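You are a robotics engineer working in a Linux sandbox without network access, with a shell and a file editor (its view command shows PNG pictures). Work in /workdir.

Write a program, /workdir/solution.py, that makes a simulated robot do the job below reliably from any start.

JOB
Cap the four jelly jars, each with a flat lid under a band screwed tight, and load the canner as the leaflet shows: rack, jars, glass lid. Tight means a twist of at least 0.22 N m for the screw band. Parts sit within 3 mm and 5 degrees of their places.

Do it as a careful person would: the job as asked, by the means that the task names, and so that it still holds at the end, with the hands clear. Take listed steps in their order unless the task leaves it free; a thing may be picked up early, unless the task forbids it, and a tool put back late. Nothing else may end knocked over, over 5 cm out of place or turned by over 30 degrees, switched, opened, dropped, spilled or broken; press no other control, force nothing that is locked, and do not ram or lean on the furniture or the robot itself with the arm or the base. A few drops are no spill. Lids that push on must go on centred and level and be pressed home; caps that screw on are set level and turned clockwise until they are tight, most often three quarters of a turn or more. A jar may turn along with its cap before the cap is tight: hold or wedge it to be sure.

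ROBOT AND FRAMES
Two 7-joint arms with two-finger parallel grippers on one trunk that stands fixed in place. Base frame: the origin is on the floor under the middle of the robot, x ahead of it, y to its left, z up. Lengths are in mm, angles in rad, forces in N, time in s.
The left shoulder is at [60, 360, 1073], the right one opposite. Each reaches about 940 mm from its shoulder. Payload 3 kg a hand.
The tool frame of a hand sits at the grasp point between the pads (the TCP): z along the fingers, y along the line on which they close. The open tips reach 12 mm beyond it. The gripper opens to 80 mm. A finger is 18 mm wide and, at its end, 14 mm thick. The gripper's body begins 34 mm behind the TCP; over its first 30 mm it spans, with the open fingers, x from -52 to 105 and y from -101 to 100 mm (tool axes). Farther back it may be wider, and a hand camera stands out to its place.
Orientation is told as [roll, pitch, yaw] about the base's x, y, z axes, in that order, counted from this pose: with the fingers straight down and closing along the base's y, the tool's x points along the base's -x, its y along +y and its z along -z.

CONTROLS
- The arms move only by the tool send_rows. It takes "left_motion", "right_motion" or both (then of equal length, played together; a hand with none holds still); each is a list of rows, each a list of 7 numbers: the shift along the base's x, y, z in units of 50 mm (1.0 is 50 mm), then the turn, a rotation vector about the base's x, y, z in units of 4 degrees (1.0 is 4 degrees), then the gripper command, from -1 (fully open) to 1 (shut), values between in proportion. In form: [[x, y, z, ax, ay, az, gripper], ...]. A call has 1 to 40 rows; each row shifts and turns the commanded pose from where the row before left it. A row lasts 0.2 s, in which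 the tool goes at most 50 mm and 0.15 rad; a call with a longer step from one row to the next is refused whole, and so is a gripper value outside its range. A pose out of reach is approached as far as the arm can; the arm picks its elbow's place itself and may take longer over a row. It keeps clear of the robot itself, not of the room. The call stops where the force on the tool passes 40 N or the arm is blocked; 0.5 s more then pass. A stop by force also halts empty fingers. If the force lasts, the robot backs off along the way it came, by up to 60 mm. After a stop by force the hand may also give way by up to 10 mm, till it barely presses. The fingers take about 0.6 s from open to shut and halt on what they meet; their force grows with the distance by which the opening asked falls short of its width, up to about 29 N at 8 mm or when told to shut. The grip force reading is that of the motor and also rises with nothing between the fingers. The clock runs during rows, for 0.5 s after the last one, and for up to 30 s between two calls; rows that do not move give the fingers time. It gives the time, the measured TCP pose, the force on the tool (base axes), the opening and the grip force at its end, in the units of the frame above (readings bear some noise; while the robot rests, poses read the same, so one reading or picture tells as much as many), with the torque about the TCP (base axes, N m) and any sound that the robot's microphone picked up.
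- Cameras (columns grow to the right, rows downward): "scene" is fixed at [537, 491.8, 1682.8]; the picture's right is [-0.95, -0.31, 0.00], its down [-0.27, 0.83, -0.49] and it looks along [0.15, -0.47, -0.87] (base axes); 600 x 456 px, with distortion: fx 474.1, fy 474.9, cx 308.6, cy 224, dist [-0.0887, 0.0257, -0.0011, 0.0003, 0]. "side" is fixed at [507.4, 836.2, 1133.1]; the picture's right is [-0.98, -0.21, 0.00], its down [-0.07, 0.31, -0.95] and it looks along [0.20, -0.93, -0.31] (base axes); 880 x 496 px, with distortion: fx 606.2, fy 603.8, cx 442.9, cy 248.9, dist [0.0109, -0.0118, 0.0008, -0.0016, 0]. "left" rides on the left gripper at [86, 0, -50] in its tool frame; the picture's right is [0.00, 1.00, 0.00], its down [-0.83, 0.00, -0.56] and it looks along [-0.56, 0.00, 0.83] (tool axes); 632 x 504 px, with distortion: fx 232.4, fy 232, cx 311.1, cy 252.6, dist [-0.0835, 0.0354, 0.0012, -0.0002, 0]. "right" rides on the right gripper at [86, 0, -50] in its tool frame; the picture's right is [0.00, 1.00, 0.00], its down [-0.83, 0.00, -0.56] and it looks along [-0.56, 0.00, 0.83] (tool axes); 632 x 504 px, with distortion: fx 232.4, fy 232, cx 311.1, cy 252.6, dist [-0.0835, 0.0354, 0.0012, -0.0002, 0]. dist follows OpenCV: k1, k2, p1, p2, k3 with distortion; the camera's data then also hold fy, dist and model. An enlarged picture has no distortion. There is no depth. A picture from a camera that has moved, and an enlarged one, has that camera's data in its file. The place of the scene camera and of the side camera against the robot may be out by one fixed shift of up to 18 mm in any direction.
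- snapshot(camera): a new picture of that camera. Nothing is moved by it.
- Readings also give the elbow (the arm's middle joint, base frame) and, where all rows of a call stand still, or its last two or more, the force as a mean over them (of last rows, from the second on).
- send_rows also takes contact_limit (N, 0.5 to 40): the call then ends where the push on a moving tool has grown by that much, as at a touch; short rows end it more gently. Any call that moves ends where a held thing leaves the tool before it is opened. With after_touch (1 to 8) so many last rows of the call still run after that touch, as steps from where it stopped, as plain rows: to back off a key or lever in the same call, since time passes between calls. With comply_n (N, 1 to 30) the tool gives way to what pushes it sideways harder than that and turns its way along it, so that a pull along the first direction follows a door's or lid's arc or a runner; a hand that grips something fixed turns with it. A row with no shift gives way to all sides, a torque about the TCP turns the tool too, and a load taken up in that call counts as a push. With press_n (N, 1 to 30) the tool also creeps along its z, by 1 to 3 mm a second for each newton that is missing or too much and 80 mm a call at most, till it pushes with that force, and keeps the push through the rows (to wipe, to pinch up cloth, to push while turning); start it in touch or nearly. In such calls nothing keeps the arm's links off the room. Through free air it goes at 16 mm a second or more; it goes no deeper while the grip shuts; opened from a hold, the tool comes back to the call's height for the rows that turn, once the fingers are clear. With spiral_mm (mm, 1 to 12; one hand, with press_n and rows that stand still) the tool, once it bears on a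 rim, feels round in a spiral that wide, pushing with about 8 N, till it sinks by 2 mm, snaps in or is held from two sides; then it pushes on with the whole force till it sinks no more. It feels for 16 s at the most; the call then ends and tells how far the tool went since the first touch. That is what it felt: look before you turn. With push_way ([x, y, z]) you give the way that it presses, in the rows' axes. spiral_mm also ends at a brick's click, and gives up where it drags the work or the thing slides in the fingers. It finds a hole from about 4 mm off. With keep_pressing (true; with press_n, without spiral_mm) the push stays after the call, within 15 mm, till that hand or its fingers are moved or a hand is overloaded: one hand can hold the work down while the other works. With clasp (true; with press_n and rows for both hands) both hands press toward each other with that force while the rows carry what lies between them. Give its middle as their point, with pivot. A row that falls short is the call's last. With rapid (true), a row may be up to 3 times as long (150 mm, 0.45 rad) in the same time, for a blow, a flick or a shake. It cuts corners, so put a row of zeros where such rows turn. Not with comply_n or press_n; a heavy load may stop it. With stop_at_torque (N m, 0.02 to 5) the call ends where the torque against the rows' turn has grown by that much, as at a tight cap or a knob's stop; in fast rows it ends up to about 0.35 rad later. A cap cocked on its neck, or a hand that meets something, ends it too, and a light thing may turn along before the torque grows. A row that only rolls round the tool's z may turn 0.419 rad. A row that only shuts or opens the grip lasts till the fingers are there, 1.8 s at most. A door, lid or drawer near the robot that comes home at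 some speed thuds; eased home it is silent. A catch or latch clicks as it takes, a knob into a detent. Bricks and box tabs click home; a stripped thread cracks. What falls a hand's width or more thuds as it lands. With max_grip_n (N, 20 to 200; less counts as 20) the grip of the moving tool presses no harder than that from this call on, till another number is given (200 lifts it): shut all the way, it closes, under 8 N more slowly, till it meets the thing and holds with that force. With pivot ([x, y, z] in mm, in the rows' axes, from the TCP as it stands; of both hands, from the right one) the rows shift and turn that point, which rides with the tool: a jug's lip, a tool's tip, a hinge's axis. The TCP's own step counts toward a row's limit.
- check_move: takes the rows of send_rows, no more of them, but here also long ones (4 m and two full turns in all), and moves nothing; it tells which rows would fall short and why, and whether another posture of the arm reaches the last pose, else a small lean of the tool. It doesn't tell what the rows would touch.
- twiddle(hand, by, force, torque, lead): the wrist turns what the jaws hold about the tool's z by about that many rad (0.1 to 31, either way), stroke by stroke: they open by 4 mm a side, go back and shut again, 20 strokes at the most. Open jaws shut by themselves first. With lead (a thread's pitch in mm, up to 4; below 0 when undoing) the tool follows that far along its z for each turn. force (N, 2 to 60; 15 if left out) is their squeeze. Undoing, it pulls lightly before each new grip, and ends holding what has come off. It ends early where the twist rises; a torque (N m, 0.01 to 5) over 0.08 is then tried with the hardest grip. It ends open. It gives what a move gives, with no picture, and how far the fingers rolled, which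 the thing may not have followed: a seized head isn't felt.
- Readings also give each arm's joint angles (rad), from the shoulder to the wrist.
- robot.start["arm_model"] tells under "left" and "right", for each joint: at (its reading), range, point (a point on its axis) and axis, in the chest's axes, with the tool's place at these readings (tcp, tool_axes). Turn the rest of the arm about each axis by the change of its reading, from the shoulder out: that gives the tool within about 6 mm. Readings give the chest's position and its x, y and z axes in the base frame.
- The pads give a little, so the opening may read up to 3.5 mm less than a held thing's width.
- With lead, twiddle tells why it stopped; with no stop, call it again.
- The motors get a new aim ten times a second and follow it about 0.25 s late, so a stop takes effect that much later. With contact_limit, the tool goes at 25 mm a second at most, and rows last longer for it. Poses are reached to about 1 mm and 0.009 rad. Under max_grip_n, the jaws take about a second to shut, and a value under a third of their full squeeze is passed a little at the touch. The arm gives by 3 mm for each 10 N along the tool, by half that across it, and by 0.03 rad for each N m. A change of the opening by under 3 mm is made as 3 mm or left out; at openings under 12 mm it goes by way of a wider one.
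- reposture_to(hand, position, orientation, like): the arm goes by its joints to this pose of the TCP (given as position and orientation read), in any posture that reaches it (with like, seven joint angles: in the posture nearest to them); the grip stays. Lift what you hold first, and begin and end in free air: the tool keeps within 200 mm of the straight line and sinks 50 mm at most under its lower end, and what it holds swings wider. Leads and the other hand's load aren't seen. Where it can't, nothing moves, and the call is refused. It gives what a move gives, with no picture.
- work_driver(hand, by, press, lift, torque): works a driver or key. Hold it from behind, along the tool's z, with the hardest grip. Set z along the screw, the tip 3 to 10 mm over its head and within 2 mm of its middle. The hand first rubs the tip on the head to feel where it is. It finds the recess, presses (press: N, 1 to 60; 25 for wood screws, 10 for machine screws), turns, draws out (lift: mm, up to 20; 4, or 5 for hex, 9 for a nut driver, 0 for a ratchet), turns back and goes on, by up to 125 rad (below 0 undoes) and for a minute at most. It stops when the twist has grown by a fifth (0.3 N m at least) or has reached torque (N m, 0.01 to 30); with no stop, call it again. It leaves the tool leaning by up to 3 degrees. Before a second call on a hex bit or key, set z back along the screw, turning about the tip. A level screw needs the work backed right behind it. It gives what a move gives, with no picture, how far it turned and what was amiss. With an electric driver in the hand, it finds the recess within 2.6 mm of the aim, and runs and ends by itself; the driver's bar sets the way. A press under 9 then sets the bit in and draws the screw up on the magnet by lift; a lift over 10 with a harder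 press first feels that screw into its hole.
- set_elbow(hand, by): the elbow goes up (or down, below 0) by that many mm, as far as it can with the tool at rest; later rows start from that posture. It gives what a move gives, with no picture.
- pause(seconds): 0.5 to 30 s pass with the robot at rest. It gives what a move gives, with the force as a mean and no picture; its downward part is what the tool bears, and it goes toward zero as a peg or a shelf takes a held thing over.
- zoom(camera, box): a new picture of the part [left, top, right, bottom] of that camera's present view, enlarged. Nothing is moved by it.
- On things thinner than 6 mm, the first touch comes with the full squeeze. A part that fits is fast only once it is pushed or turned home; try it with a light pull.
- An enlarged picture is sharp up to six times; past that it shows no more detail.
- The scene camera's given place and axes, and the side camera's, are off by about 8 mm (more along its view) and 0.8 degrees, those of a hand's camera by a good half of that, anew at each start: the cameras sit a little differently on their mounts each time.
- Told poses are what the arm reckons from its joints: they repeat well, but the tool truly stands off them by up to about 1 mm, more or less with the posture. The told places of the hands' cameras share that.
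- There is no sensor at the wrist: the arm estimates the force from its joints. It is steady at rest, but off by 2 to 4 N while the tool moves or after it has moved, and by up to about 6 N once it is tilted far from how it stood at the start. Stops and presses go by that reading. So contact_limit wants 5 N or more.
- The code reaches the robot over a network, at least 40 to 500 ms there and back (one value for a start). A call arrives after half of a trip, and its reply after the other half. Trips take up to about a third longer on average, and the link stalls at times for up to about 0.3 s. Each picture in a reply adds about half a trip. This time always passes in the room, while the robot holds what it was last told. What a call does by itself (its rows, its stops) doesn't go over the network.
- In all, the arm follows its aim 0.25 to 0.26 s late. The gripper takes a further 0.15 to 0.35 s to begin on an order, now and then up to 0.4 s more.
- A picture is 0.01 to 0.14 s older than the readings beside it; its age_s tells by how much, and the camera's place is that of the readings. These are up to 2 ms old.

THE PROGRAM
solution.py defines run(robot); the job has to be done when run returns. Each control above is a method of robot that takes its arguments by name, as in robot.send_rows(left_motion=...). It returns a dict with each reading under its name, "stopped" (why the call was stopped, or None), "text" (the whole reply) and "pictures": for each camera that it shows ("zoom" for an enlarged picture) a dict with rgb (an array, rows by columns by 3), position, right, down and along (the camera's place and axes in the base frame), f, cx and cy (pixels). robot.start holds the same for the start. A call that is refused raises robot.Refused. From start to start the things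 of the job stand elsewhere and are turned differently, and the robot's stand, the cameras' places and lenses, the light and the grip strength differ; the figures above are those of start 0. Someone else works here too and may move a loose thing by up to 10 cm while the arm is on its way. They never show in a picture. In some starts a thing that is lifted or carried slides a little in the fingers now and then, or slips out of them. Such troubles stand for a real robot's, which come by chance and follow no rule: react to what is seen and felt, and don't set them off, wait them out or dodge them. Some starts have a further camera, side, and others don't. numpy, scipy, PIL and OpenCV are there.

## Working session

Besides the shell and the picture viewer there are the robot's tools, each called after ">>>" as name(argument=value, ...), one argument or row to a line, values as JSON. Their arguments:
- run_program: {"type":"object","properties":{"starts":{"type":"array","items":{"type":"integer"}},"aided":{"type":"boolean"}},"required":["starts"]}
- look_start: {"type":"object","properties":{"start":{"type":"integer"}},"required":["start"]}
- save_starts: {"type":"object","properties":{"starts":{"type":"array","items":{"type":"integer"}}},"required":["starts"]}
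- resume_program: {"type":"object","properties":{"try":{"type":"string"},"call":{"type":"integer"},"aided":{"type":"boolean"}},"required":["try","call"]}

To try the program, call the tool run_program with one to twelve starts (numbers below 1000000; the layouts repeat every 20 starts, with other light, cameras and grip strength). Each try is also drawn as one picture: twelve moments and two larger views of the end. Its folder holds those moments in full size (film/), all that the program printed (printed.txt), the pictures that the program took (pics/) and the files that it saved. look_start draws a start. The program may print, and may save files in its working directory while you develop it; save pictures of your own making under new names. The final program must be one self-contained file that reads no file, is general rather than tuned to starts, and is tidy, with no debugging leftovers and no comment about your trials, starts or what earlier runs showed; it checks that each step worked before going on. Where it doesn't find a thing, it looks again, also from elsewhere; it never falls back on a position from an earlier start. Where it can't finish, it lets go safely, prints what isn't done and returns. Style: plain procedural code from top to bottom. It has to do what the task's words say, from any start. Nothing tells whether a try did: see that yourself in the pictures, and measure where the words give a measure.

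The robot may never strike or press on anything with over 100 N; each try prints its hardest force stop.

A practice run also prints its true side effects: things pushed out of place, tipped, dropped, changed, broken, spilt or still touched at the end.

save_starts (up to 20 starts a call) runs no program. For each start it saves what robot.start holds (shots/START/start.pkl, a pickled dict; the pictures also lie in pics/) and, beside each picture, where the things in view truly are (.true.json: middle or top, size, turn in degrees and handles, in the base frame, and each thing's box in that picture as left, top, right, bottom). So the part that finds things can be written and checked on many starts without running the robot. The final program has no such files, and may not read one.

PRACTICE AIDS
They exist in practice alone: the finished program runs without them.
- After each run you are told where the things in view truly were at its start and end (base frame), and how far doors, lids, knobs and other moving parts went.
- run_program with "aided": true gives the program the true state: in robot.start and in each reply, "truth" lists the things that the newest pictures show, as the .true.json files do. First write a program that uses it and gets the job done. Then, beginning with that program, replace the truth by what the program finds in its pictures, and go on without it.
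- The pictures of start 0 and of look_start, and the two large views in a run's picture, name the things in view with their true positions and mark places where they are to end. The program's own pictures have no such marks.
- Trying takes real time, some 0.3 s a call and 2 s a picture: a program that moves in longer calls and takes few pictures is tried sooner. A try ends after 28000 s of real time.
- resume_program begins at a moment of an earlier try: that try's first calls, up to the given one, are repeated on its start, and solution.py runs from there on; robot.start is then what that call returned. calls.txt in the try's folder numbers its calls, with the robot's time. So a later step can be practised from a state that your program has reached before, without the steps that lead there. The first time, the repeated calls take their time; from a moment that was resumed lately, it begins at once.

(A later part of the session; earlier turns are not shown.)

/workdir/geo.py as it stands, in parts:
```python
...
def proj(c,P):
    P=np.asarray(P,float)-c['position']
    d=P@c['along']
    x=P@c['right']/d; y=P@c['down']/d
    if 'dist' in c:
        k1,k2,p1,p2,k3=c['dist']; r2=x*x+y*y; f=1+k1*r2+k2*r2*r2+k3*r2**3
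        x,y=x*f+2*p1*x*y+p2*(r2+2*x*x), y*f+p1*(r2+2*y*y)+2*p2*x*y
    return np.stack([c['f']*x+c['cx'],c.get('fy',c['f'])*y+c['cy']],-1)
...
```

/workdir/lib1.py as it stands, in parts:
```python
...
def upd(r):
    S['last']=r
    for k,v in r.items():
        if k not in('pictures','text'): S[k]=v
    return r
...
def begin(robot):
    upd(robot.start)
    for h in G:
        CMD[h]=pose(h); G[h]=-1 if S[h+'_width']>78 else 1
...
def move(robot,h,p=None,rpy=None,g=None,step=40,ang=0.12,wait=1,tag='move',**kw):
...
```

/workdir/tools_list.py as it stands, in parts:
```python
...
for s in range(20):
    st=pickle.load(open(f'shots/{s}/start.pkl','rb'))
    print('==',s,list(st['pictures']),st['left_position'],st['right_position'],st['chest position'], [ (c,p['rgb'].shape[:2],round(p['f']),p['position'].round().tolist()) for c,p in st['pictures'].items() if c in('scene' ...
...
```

View /workdir/v/a.png

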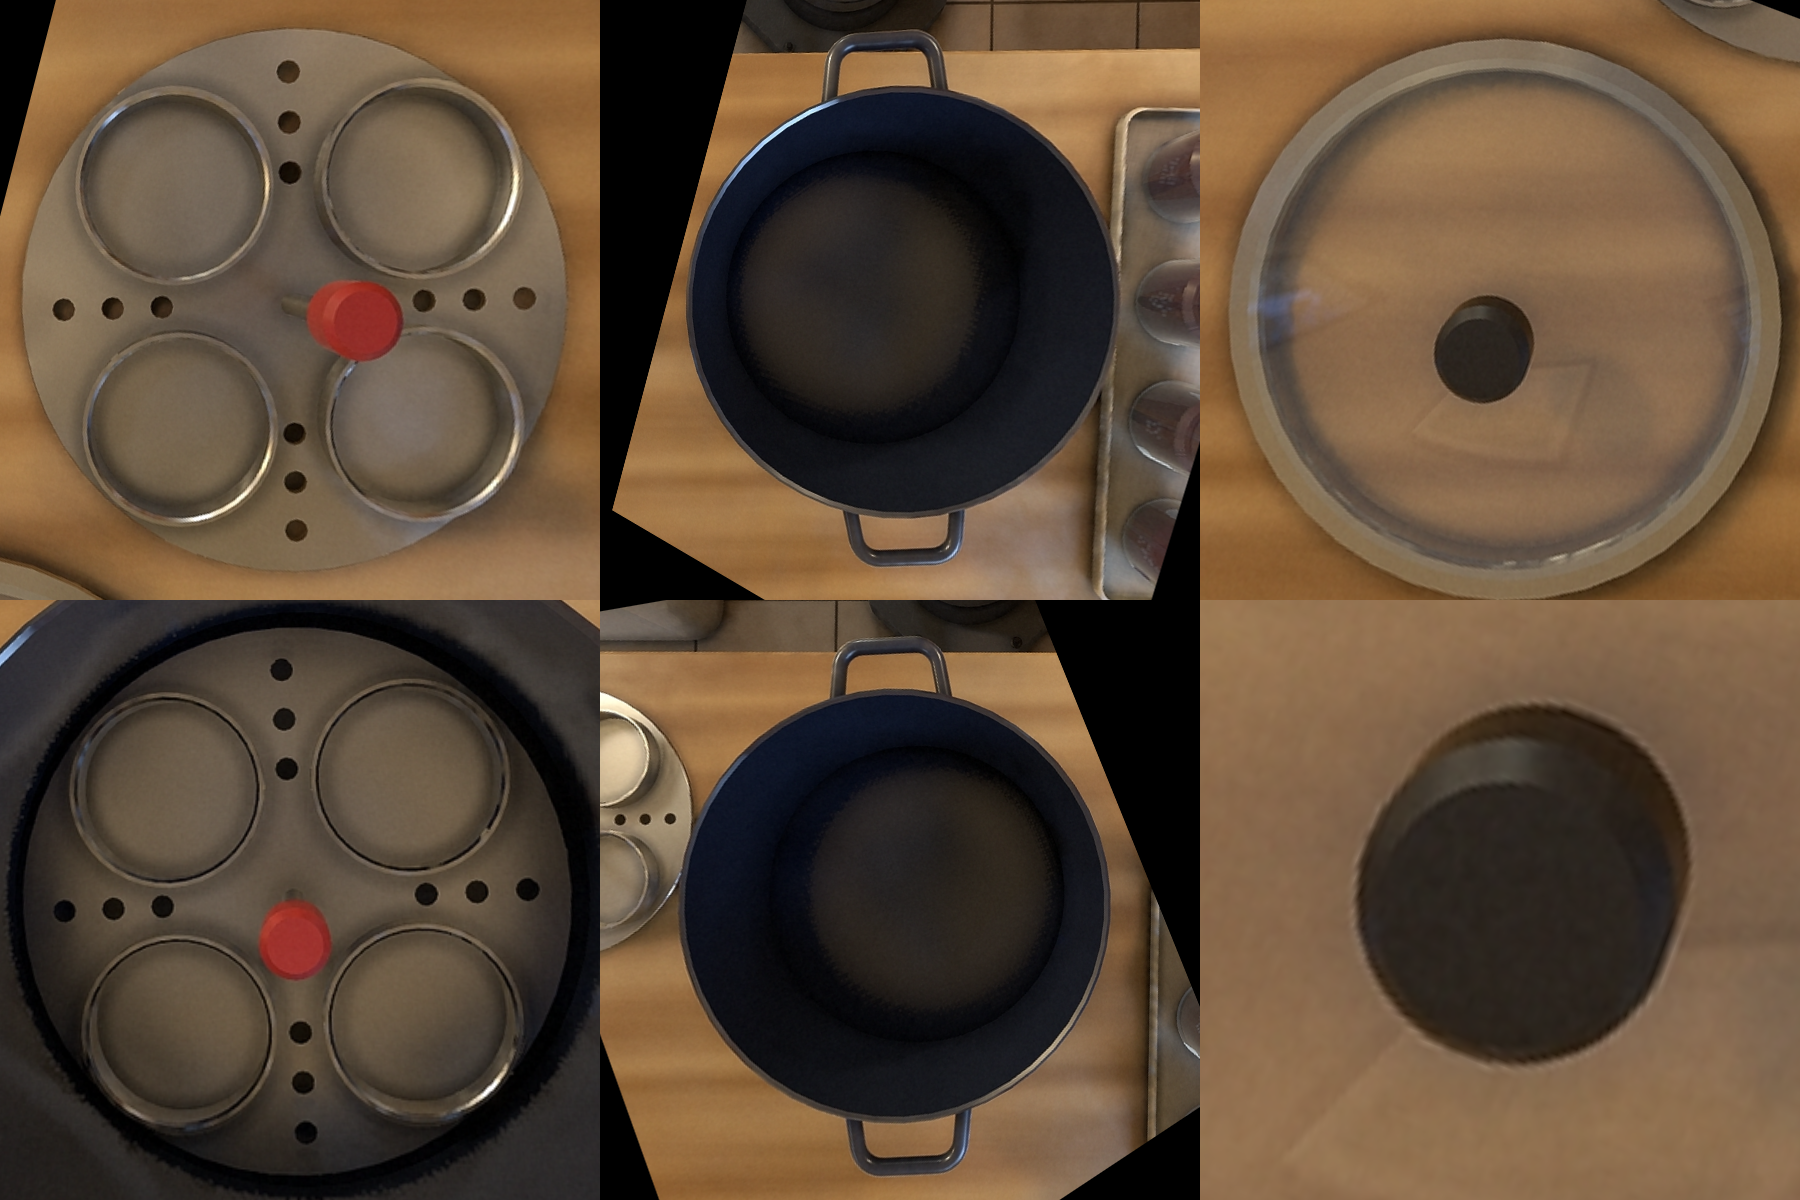

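```bash
cd /workdir; cat > t4.py <<'E'
from geo import *
ims=[]
for s in (0,2,3,7,8,12,13,19):
    st=pickle.load(open(f'shots/{s}/start.pkl','rb'))
    best=None
    row=[]
    for cam in ('right','left'):
        c=st['pictures'][cam]
        X,Y=np.meshgrid(np.arange(450,1250,2.5),np.arange(-700,700,2.5),indexing='ij')
        uv=proj(c,np.stack([X,Y,750+0*X],-1)).astype(np.float32)
        im=cv2.remap(c['rgb'],uv[...,0],uv[...,1],cv2.INTER_LINEAR)[...,::-1].copy()
        row.append(im)
    im=np.hstack([row[0][:,:350],row[1][:,350:]])
    for x in range(500,1250,100): cv2.line(im,(0,int((x-450)/2.5)),(560,int((x-450)/2.5)),(0,255,0),1); cv2.putText(im,str(x),(0,int((x-450)/2.5)),0,.4,(0,255,255))
    for y in range(-600,700,200): cv2.line(im,(int((y+700)/2.5),0),(int((y+700)/2.5),320),(0,255,0),1); cv2.putText(im,str(y),(int((y+700)/2.5),10),0,.4,(0,255,255))
    ims.append(im)
ims.append(0*im)
cv2.imwrite('v/a.png',np.vstack([np.hstack(ims[i:i+3]) for i in (0,3,6)]))
E
python3 t4.py
cat lib1.py > solution.py; cat >> solution.py <<'E'
def run(robot):
    begin(robot); R='right'
    k=np.array([650.5,-278.])
    move(robot,R,[700,-278,900],(0,0,0),g=1)
    import io,contextlib
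    for tx,ty in ((0,60),(0,90),(0,104),(30,60),(38,60),(46,60),(-30,60),(-38,60),(-46,60),(-56,60),(-30,95),(-38,95),(-46,95),(-46,30),(-40,0),(-50,0),(-58,0),(50,0),(70,0),(86,0),(100,0),(110,0),(86,20),(86,28)):
        p=k+[tx,-ty]
        with contextlib.redirect_stdout(io.StringIO()):
            move(robot,R,[*(CMD[R][0][:2]),860]); move(robot,R,[*p,860]); move(robot,R,[*p,808],step=20,wait=0)
            r=move(robot,R,[*p,778],step=5,contact_limit=6)
        print(tx,ty,'depth behind tcp',round(834-r['right_position'][2],1),r['right_wrist_force'],bool(r['stopped']))
E
```

```text
(no output)
```

View /workdir/v/a.png

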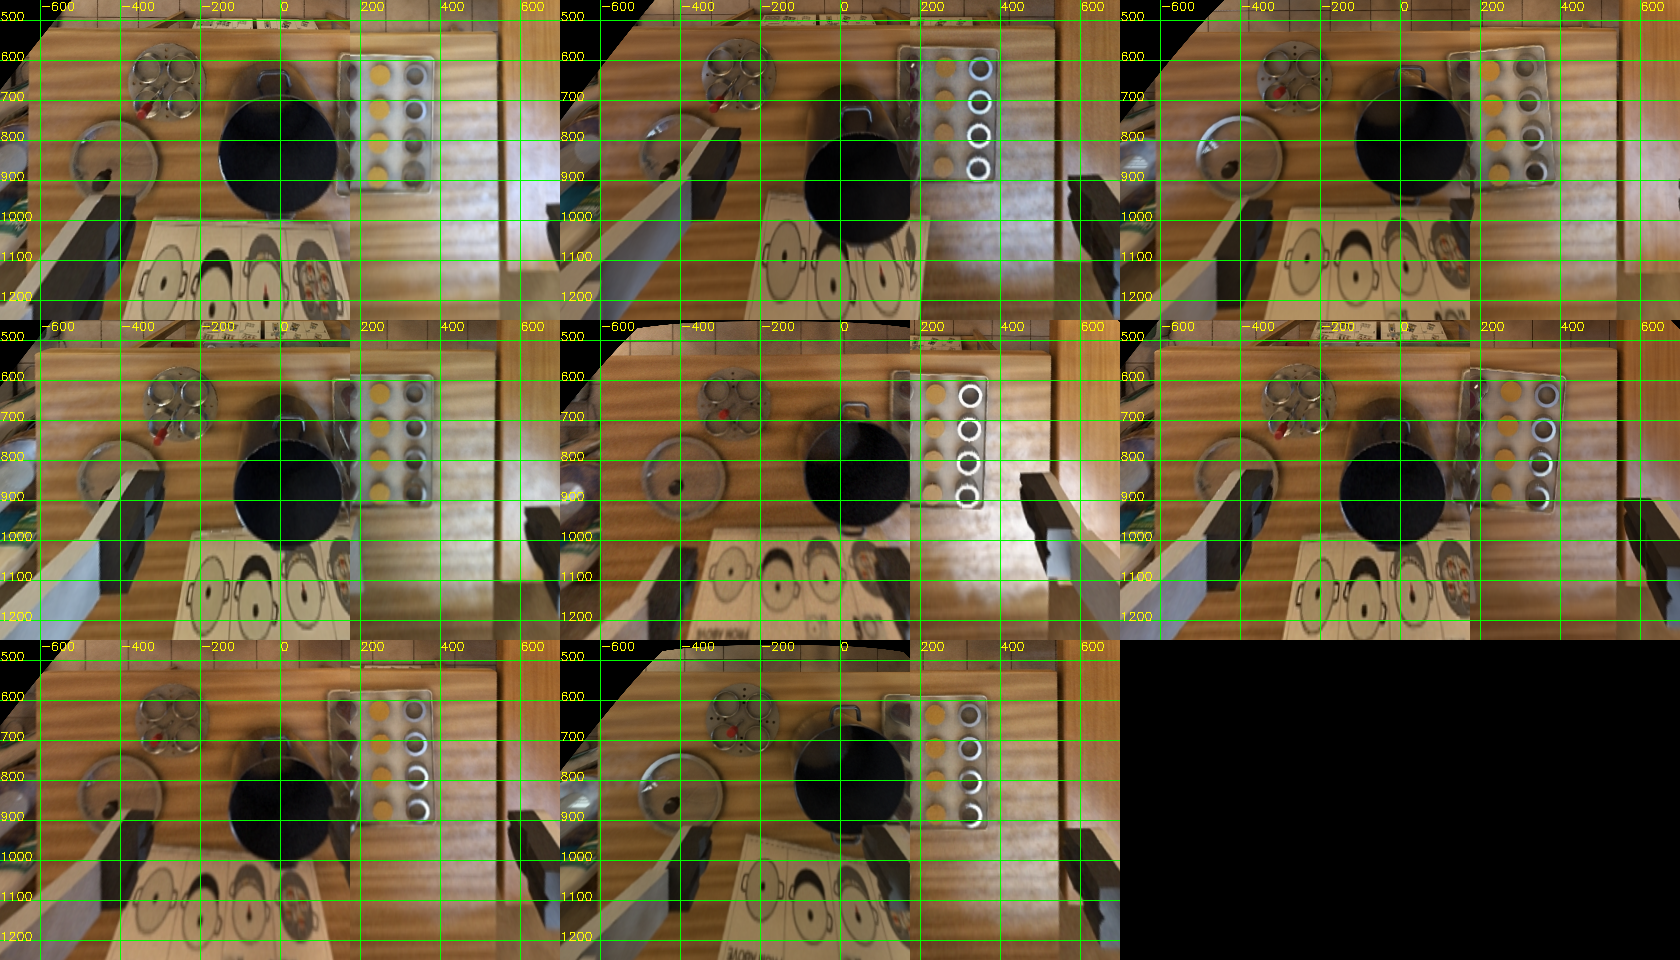

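>>> run_program(
  starts=[0],
  aided=true,
)

```text
start 0: the program ran to its end; ended at 149 s after 97 calls; force stops 1, the hardest at 40 N; side effects: none; picture: runs/012_start0/film.png
truly, at the start (base frame, mm): enamel canner middle [697.0, -32.0, 800.0], turned 3.0 degrees; jar rack middle [650.0, -278.0, 792.0], turned -89.0 degrees; glass canner lid middle [840.0, -400.0, 771.0], turned -90.0 degrees; grape jelly jar middle [619.0, 172.0, 784.0], turned -92.0 degrees; flat jar lid middle [621.0, 255.0, 765.0], turned -92.0 degrees; grape jelly jar middle [699.0, 170.0, 784.0], turned -92.0 degrees; flat jar lid middle [701.0, 253.0, 765.0], turned -92.0 degrees; grape jelly jar middle [779.0, 167.0, 784.0], turned -92.0 degrees; flat jar lid middle [781.0, 250.0, 765.0], turned -92.0 degrees; grape jelly jar middle [859.0, 165.0, 784.0], turned -92.0 degrees; flat jar lid middle [861.0, 248.0, 765.0], turned -92.0 degrees; screw band middle [624.0, 338.0, 761.0], turned -92.0 degrees; screw band middle [704.0, 336.0, 761.0], turned -92.0 degrees; screw band middle [784.0, 333.0, 761.0], turned -92.0 degrees; screw band middle [864.0, 331.0, 761.0], turned -92.0 degrees; canning tray middle [741.0, 251.0, 756.0], turned -92.0 degrees
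truly, at the end (base frame, mm): enamel canner middle [697.0, -32.0, 800.0], turned 3.0 degrees; jar rack middle [652.0, -278.0, 792.0], turned -89.0 degrees; glass canner lid middle [840.0, -400.0, 771.0], turned -90.0 degrees; grape jelly jar middle [619.0, 172.0, 784.0], turned -92.0 degrees; flat jar lid middle [621.0, 255.0, 765.0], turned -92.0 degrees; grape jelly jar middle [699.0, 170.0, 784.0], turned -92.0 degrees; flat jar lid middle [701.0, 253.0, 765.0], turned -92.0 degrees; grape jelly jar middle [779.0, 167.0, 784.0], turned -92.0 degrees; flat jar lid middle [781.0, 250.0, 765.0], turned -92.0 degrees; grape jelly jar middle [859.0, 165.0, 784.0], turned -92.0 degrees; flat jar lid middle [861.0, 248.0, 765.0], turned -92.0 degrees; screw band middle [624.0, 338.0, 761.0], turned -92.0 degrees; screw band middle [704.0, 336.0, 761.0], turned -92.0 degrees; screw band middle [784.0, 333.0, 761.0], turned -92.0 degrees; screw band middle [864.0, 331.0, 761.0], turned -92.0 degrees; canner leaflet middle [1069.0, -99.0, 883.0], turned -91.0 degrees
move       r [700.1, -278.1, 899.5] [-0.002, 0.0, 0.003] F [-0.4, -1.6, 2.2] M [0.22, 0.21, 0.19] w 0.0 22.7 t 2.9
0 60 depth behind tcp 34.4 [-1.4, -1.2, 0.2] True
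0 90 depth behind tcp 34.8 [-1.0, -0.9, 1.0] True
0 104 depth behind tcp 39.8 [0.0, -2.1, -0.2] True
30 60 depth behind tcp 56.0 [-0.3, -1.1, 0.2] False
38 60 depth behind tcp 56.3 [-1.8, -0.3, 0.6] False
46 60 depth behind tcp 56.1 [-0.1, -0.5, 1.7] False
-30 60 depth behind tcp 55.9 [-2.5, -2.4, -0.4] False
-38 60 depth behind tcp 56.0 [-0.6, -3.1, 1.4] False
-46 60 depth behind tcp 56.2 [0.1, -0.5, 0.2] False
-56 60 depth behind tcp 56.2 [-2.6, 0.0, 1.8] False
-30 95 depth behind tcp 56.0 [-1.6, -0.8, 1.4] False
-38 95 depth behind tcp 56.1 [-2.0, -2.4, 1.1] False
-46 95 depth behind tcp 56.5 [0.2, -1.0, -1.0] False
-46 30 depth behind tcp 55.9 [-1.9, -1.8, 0.4] False
-40 0 depth behind tcp 45.3 [-3.2, -0.4, 2.6] True
-50 0 depth behind tcp 45.5 [1.1, -0.4, 1.4] True
-58 0 depth behind tcp 45.5 [-0.5, -0.5, 0.4] True
50 0 depth behind tcp 56.0 [0.5, -0.1, 0.7] False
70 0 depth behind tcp 56.1 [-1.5, -0.8, 1.7] False
86 0 depth behind tcp 52.0 [-0.6, -0.4, 1.2] True
100 0 depth behind tcp 49.9 [0.0, -1.2, 2.8] True
110 0 depth behind tcp 56.3 [0.1, 0.3, -1.5] False
86 20 depth behind tcp 55.7 [0.0, -1.1, 3.2] False
86 28 depth behind tcp 55.8 [-1.6, -1.1, 0.2] False
```

```bash
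cd /workdir; ls; cat lib1.py; echo ------; cat geo.py; echo ------; cat kin.py
```

```text
cal0.npy
cal0r.npy
geo.py
kin.py
lib0.py
lib1.py
mont.py
pics
runs
shots
solution.py
start0
t1.py
t2.py
t3.py
t4.py
tools_list.py
v
import numpy as np, cv2, pickle
from scipy.spatial.transform import Rotation as Rot
R0=np.diag([-1.,1.,-1.])
S={}; CMD={}; G={'left':-1,'right':-1}; LOG=[]
def upd(r):
    S['last']=r
    for k,v in r.items():
        if k not in('pictures','text'): S[k]=v
    return r
def ori(rpy): return Rot.from_euler('xyz',rpy).as_matrix()@R0
def pose(h): return np.array(S[h+'_position'],float), ori(S[h+'_orientation'])
def begin(robot):
    upd(robot.start)
    for h in G:
        CMD[h]=pose(h); G[h]=-1 if S[h+'_width']>78 else 1
def notes(r): return [l for l in r['text'].split('\n') if not l.startswith(('time:','left_','right_','chest')) and 'allow a turn' not in l]
def show(h,tag):
    r=S['last']
    extra=notes(r)
    print(f"{tag:10s}",h[0],r[h+'_position'],r[h+'_orientation'],'F',r[h+'_wrist_force'],'M',r[h+'_moment'],'w',r[h+'_width'],r[h+'_gripper_force'],'t',r['time'],*extra)
def gw(w): return 1-w/40
def move(robot,h,p=None,rpy=None,g=None,step=40,ang=0.12,wait=1,tag='move',**kw):
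    p0,Rc=CMD[h]
    p=p0 if p is None else np.array(p,float)
    R=Rc if rpy is None else ori(rpy) if np.shape(rpy)==(3,) else rpy
    if g is not None: G[h]=g
    d=p-p0; rv=Rot.from_matrix(R@Rc.T).as_rotvec()
    n=int(max(1,np.ceil(np.linalg.norm(d)/step),np.ceil(np.linalg.norm(rv)/ang)))
    rows=[list(d/n/50)+list(np.degrees(rv)/n/4)+[G[h]] for i in range(n)]+[[0]*6+[G[h]]]*wait
    CMD[h]=(p,R)
    while rows:
        r=upd(robot.send_rows(**{h+'_motion':rows[:40]},**kw)); rows=rows[40:]
        if r['stopped']: CMD[h]=pose(h); break
    if np.linalg.norm(CMD[h][0]-pose(h)[0])>2.5: print('  RESYNC'); CMD[h]=pose(h)
    show(h,tag)
    return r
def by(robot,h,d,**kw): return move(robot,h,CMD[h][0]+d,**kw)
def grip(robot,h,w,**kw):
    G[h]=gw(w); upd(robot.send_rows(**{h+'_motion':[[0]*6+[G[h]]]},**kw)); show(h,'grip')
def turn(robot,h,a,dz=0,ang=0.15,**kw):
    n=int(np.ceil(abs(a)/ang))
    r=upd(robot.send_rows(**{h+'_motion':[[0,0,dz/n/50,0,0,np.degrees(a)/n/4,G[h]]]*n},**kw))
    p,R=CMD[h]; CMD[h]=(p+[0,0,dz],Rot.from_rotvec([0,0,a]).as_matrix()@R)
    if r['stopped'] or 'press_n' in kw: CMD[h]=pose(h)
    show(h,'turn'); return r
def proj(c,P):
    P=np.atleast_2d(P)-c['position']
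    x=P@c['right']/(P@c['along']); y=P@c['down']/(P@c['along'])
    if 'dist' in c:
        k1,k2,p1,p2,k3=c['dist']; r2=x*x+y*y; f=1+k1*r2+k2*r2*r2+k3*r2**3
        x,y=x*f+2*p1*x*y+p2*(r2+2*x*x), y*f+p1*(r2+2*y*y)+2*p2*x*y
    return np.c_[c['f']*x+c['cx'],c.get('fy',c['f'])*y+c['cy']]
FIX={}
def look(robot,cam,P,half,tag=''):
    if cam in G:
        p,R=pose(cam)
        c=dict(position=p+R@[86,0,-50],right=R@[0,1,0],down=R@[-.827,0,-.562],along=R@[-.562,0,.827],f=232.4,cx=311,cy=252); W,H=632,504
    else:
        if cam not in FIX: FIX[cam]=robot.start['pictures'].get(cam) or robot.snapshot(camera=cam)['pictures'][cam]
        c=FIX[cam]; H,W=c['rgb'].shape[:2]
    u,v=proj(c,P)[0]
    b=[int(max(0,u-half)),int(max(0,v-half*H/W)),int(min(W,u+half)),int(min(H,v+half*H/W))]
    r=robot.zoom(camera=cam,box=b)
    LOG.append((tag,cam,pose(cam) if cam in G else None,r['pictures']['zoom']))
    if 'truth' in r:
        t=r['truth']; t=t['things'] if isinstance(t,dict) else t
        print('   truth',[(x['name'],x['centre'],x['yaw'],x['tilt'],x['foot_top_z']) for x in t if np.linalg.norm(np.array(x['centre'][:2])-P[:2])<35 and 'tray' not in x['name']])
    return r
def done(): pickle.dump(LOG,open('log.pkl','wb'))
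def brief(robot,cam,P):
    r=robot.zoom(camera=cam,box=[200,250,420,430])
    t=r['truth']; t=t['things'] if isinstance(t,dict) else t
    print('     ',[(x['name'][-4:],*x['centre'],x['yaw'],x['tilt']) for x in t if np.linalg.norm(np.array(x['centre'][:2])-P[:2])<35 and 'tray' not in x['name']])
------
import numpy as np, cv2, pickle
from scipy.spatial.transform import Rotation as Rot
from scipy.optimize import least_squares
from scipy import ndimage as ndi
def fix(c,e):
    c=dict(c); A=np.c_[c['right'],c['down'],c['along']]
    A=Rot.from_matrix(A).as_matrix()
    c['position']=c['position']+A@e[:3]
    A=A@Rot.from_rotvec(np.array(e[3:6])*0.01).as_matrix()
    c['right'],c['down'],c['along']=A.T
    return c
def proj(c,P):
    P=np.asarray(P,float)-c['position']
    d=P@c['along']
    x=P@c['right']/d; y=P@c['down']/d
    if 'dist' in c:
        k1,k2,p1,p2,k3=c['dist']; r2=x*x+y*y; f=1+k1*r2+k2*r2*r2+k3*r2**3
        x,y=x*f+2*p1*x*y+p2*(r2+2*x*x), y*f+p1*(r2+2*y*y)+2*p2*x*y
    return np.stack([c['f']*x+c['cx'],c.get('fy',c['f'])*y+c['cy']],-1)
def rays(c,uv):
    uv=np.asarray(uv,float).reshape(-1,1,2)
    if not len(uv): return np.zeros((0,3))
    K=np.array([[c['f'],0,c['cx']],[0,c.get('fy',c['f']),c['cy']],[0,0,1]])
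    n=cv2.undistortPoints(uv,K,np.array(c.get('dist',np.zeros(5)),float)).reshape(-1,2)
    return n[:,:1]*c['right']+n[:,1:]*c['down']+c['along']
def back(c,uv,z):
    d=rays(c,uv); return c['position']+d*((z-c['position'][2])/d[:,2])[:,None]
def rect(c,ctr,half,res):
    g=np.arange(-half,half+1e-6,res)
    X,Y=np.meshgrid(g,g,indexing='ij')
    P=np.stack([ctr[0]+X,ctr[1]+Y,ctr[2]+0*X],-1)
    uv=proj(c,P).astype(np.float32)
    return cv2.remap(c['rgb'],uv[...,0],uv[...,1],cv2.INTER_LINEAR)
def ring(ctr,r,n=120):
    a=np.arange(n)*2*np.pi/n
    return np.c_[ctr[0]+r*np.cos(a),ctr[1]+r*np.sin(a),ctr[2]+0*a]
def draw(c,rings,k=2):
    im=cv2.resize(np.ascontiguousarray(c['rgb'][...,::-1]),None,fx=k,fy=k,interpolation=cv2.INTER_CUBIC)
    for ctr,r in rings:
        for u,v in proj(c,ring(ctr,r,72)):
            cv2.circle(im,(int((u+.5)*k*16-8),int((v+.5)*k*16-8)),14,(0,255,0),-1,cv2.LINE_AA,4)
    return im
def edges(c,ctr,r,w,n=90):
    a=np.arange(n)*2*np.pi/n
    t=np.linspace(-w,w,41)
    P=np.stack([ctr[0]+(r+t)*np.cos(a)[:,None],ctr[1]+(r+t)*np.sin(a)[:,None],ctr[2]+np.zeros((n,41))],-1)
    uv=proj(c,P).astype(np.float32)
    I=cv2.remap(cv2.GaussianBlur(c['rgb'].astype(np.float32),(0,0),0.7),uv[...,0],uv[...,1],cv2.INTER_CUBIC,borderValue=(np.nan,)*3)
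    g=np.linalg.norm(np.gradient(I,axis=1),axis=2)
    ok=np.isfinite(g).all(1); g=np.nan_to_num(g)
    k=g[:,1:-1].argmax(1)+1; i=np.arange(n)
    s=0.5*(g[i,k-1]-g[i,k+1])/np.minimum(g[i,k-1]-2*g[i,k]+g[i,k+1],-1e-6)
    s=np.clip(s,-.5,.5)
    out=uv[i,k]+s[:,None]*(uv[i,k+1]-uv[i,k-1])/2
    return out[ok&(k>1)&(k<39)]
------
import numpy as np,pickle
from scipy.spatial.transform import Rotation as Rot
from scipy.optimize import least_squares
np.set_printoptions(suppress=True,linewidth=160,precision=2)
M=pickle.load(open('/workdir/shots/0/start.pkl','rb'))['arm_model']
R0=np.diag([-1.,1.,-1.])
def ori(rpy): return Rot.from_euler('xyz',rpy).as_matrix()@R0
def fk(h,q):
    m=M[h]; R=np.eye(3); t=np.zeros(3); pts=[]
    for a,p,q0,qi in zip(m['axis'],m['point'],m['at'],q):
        pts.append(R@p+t+[0,0,1073])
        a=np.array(a); r=Rot.from_rotvec(a/np.linalg.norm(a)*(qi-q0)).as_matrix()
        t=t+R@(p-r@p); R=R@r
    return R@m['tcp']+t+[0,0,1073],R@np.array(m['tool_axes']).T,np.array(pts)
def ik(h,p,R,q0):
    lo,hi=np.array(M[h]['range']).T
    def res(q):
        P,Q,_=fk(h,q); return np.r_[P-p,200*Rot.from_matrix(Q@R.T).as_rotvec(),0.5*(q-q0)]
    s=least_squares(res,np.clip(q0,lo+1e-3,hi-1e-3),bounds=(lo,hi))
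    return s.x,np.linalg.norm(s.fun[:6]),np.minimum(s.x-lo,hi-s.x).min()
if __name__=='__main__':
    rng=np.random.default_rng(0); lo,hi=np.array(M['right']['range']).T
    for P,a,pit in (((620,255,893),0.8,-1.571),((620,255,893),1.3,-1.571),((620,255,893),1.3,-1.3),((620,255,893),1.57,-1.3),((650,160,930),1.57,-1.4),((700,250,900),1.57,-1.2),((600,100,930),1.9,-1.4)):
        print(P,a,pit)
        o=[]
        for k in range(40):
            q,e,m=ik('right',np.array(P),ori((0,pit,a)),rng.uniform(lo,hi)*0.8)
            if e<1: o.append((m,q,fk('right',q)[2][3]))
        o.sort(key=lambda x:-x[0])
        for m,q,el in o[:4]: print('   %.2f'%m,q,el.round())
```

```bash
cd /workdir; cat t1.py; echo -----; cat t3.py; echo ----; cat mont.py; ls runs runs/003_start0 runs/003_start0/pics runs/011_start0/pics runs/006_start0/pics; ls shots/0 shots/0/pics
```

```text
from geo import *
L=pickle.load(open('runs/003_start0/log.pkl','rb'))
V=[c for t,h,p,c in L if t=='calz']
lids=np.array([[621,255,766.],[701,253,766],[781,250,766],[861,248,766]])
x=np.r_[np.zeros(6),lids[:,:2].ravel(),766,24.5]
for w in (8,5,3,1.5,1.5):
    E=[[edges(fix(c,x[:6]),np.r_[x[6+2*j:8+2*j],x[14]],x[15],w) for j in range(4)] for c in V]
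    def res(x,sep=False):
        o=[]
        for c,e in zip(V,E):
            c=fix(c,x[:6])
            for j in range(4):
                if len(e[j])<60: o.append(np.zeros(0)); continue
                P=back(c,e[j],x[14]); o.append(np.linalg.norm(P[:,:2]-x[6+2*j:8+2*j],axis=1)-x[15])
        return o if sep else np.concatenate(o)
    x=least_squares(res,x,loss='cauchy',f_scale=w/5).x
    print(x.round(2),np.median(abs(res(x))))
for c,e in zip(V,E):
    c=fix(c,x[:6]); o=[]
    for j in range(4):
        if len(e[j])<60: continue
        P=back(c,e[j],x[14])
        y=least_squares(lambda y:np.linalg.norm(P[:,:2]-x[6+2*j:8+2*j]-y[:2],axis=1)-y[2],[0,0,24],loss='cauchy',f_scale=.3).x
        o.append(y.round(2).tolist())
    print(o)
np.save('cal0.npy',x)
ims=[draw(fix(c,x[:6]),[(np.r_[x[6+2*j:8+2*j],x[14]],x[15]) for j in range(4)],1) for c in V]
cv2.imwrite('v/a.png',np.vstack([np.hstack(ims[:3]),np.hstack(ims[3:])]))
-----
from geo import *
np.set_printoptions(suppress=True,linewidth=150)
L=pickle.load(open('runs/011_start0/log.pkl','rb'))
V={k:[c for t,h,p,c in L if t==k] for k in('rack','glass','can','rackin','glasson')}
C=[('rack',[650,-278,752,94]),('can',[697,-32,850,102]),('glass',[840,-400,759,105])]
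x=np.r_[np.zeros(6),np.ravel([c[1] for c in C])]
for w in (7,5,3,2,1.5,1.5):
    E=[[edges(fix(c,x[:6]),x[6+4*j:9+4*j],x[9+4*j],w,180) for c in V[k]] for j,(k,_) in enumerate(C)]
    def res(x):
        x=x.copy(); x[9],x[13],x[17],x[12]=93.8,101.8,104.8,850; o=[]
        for j,(k,_) in enumerate(C):
            for c,e in zip(V[k],E[j]):
                P=back(fix(c,x[:6]),e,x[8+4*j]); o.append(np.linalg.norm(P[:,:2]-x[6+4*j:8+4*j],axis=1)-x[9+4*j])
        return np.concatenate(o)
    x=least_squares(res,x,loss='cauchy',f_scale=w/5).x; x[9],x[13],x[17],x[12]=93.8,101.8,104.8,850
print(x.round(2),np.median(abs(res(x))))
np.save('cal0r.npy',x)
V={k:[fix(c,x[:6]) for c in v] for k,v in V.items()}
def multi(p0,V,ws=(2,1.2,.8,.8),minn=30):
    y=np.array(p0,float)
    for w in ws:
        E=[edges(c,y[:3],y[3],w) for c in V]
        def res(y): return np.concatenate([np.linalg.norm(back(c,e,y[2])[:,:2]-y[:2],axis=1)-y[3] for c,e in zip(V,E) if len(e)>minn])
        y=least_squares(res,y,loss='cauchy',f_scale=w/5).x
    return y.round(2),np.median(abs(res(y))).round(2),sum(len(e)>minn for e in E)
rc=x[6:8]
for r in (44,62,80):
    for a in (0,1,2,3): 
        an=np.radians(1+90*a); print('hole',r,multi([*(rc+r*np.array([np.cos(an),np.sin(an)])),752,4],V['rack'],(2.5,1.5,1)))
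print('knob',multi([*rc,834,7],V['rack']))
ims=[rect(V['rack'][1],[*rc,762],100,1/3),rect(V['can'][1],[*x[10:12],838],150,.5),rect(V['glass'][0],[*x[14:16],x[16]],120,.4),
 rect(V['rackin'][1],[*x[10:12],766],100,1/3),rect(V['can'][2],[*x[10:12],838],150,.5),rect(V['glass'][0],[*x[14:16],791],30,.1)]
ims=[i[:600,:600,::-1] for i in ims]
cv2.imwrite('v/a.png',np.vstack([np.hstack(ims[:3]),np.hstack(ims[3:])]))
----
import sys,cv2,numpy as np
out=sys.argv[1]; n=int(sys.argv[2]); fs=sys.argv[3:]
W=min(632,1900//n); H=int(W*0.66)
T=[]
for f in fs:
    i=cv2.imread(f); k=min(W/i.shape[1],H/i.shape[0]); i=cv2.resize(i,None,fx=k,fy=k,interpolation=cv2.INTER_AREA)[:H,:W]
    t=np.zeros((H,W,3),np.uint8); t[:i.shape[0],:i.shape[1]]=i; cv2.putText(t,f.split('/')[-1][:-4],(3,14),0,0.5,(0,255,0),1); T.append(t)
while len(T)%n: T.append(np.zeros((H,W,3),np.uint8))
cv2.imwrite(out,np.vstack([np.hstack(T[i:i+n]) for i in range(0,len(T),n)]))
runs:
002_start0
003_start0
004_start0
005_start0
006_start0
007_start0
008_start0
009_start0
010_start0
011_start0
012_start0

runs/003_start0:
calls.txt
film
film.png
log.pkl
pics
printed.txt
solution.py

runs/003_start0/pics:
000_left.json
000_left.png
000_right.json
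000_right.png
000_scene.json
000_scene.png
000_side.json
000_side.png
002_right.json
002_right.png
003_zoom.json
003_zoom.png
007_left.json
007_left.png
008_zoom.json
008_zoom.png
011_left.json
011_left.png
012_zoom.json
012_zoom.png
015_left.json
015_left.png
016_zoom.json
016_zoom.png
018_left.json
018_left.png
019_zoom.json
019_zoom.png
022_left.json
022_left.png
023_zoom.json
023_zoom.png
025_left.json
025_left.png
026_zoom.json
026_zoom.png
030_left.json
030_left.png
031_zoom.json
031_zoom.png
035_left.json
035_left.png
036_zoom.json
036_zoom.png
039_left.json
039_left.png
040_zoom.json
040_zoom.png
042_side.json
042_side.png
043_zoom.json
043_zoom.png
048_left.json
048_left.png
049_zoom.json
049_zoom.png

runs/006_start0/pics:
000_left.json
000_left.png
000_right.json
000_right.png
000_scene.json
000_scene.png
000_side.json
000_side.png
005_zoom.json
005_zoom.png
007_zoom.json
007_zoom.png
010_zoom.json
010_zoom.png
011_zoom.json
011_zoom.png
014_zoom.json
014_zoom.png
017_zoom.json
017_zoom.png
020_zoom.json
020_zoom.png
021_zoom.json
021_zoom.png
029_zoom.json
029_zoom.png
030_zoom.json
030_zoom.png
035_zoom.json
035_zoom.png
038_zoom.json
038_zoom.png
040_zoom.json
040_zoom.png
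042_zoom.json
042_zoom.png
045_zoom.json
045_zoom.png
047_zoom.json
047_zoom.png
049_zoom.json
049_zoom.png
052_zoom.json
052_zoom.png
054_zoom.json
054_zoom.png

runs/011_start0/pics:
000_left.json
000_left.png
000_right.json
000_right.png
000_scene.json
000_scene.png
000_side.json
000_side.png
002_zoom.json
002_zoom.png
005_zoom.json
005_zoom.png
008_zoom.json
008_zoom.png
011_zoom.json
011_zoom.png
014_zoom.json
014_zoom.png
016_zoom.json
016_zoom.png
020_zoom.json
020_zoom.png
022_zoom.json
022_zoom.png
025_zoom.json
025_zoom.png
034_zoom.json
034_zoom.png
036_zoom.json
036_zoom.png
043_zoom.json
043_zoom.png
045_zoom.json
045_zoom.png
053_zoom.json
053_zoom.png
056_zoom.json
056_zoom.png
061_zoom.json
061_zoom.png
062_zoom.json
062_zoom.png
shots/0:
pics
start.pkl

shots/0/pics:
000_left.json
000_left.png
000_left.true.json
000_right.json
000_right.png
000_right.true.json
000_scene.json
000_scene.png
000_scene.true.json
000_side.json
000_side.png
000_side.true.json
```

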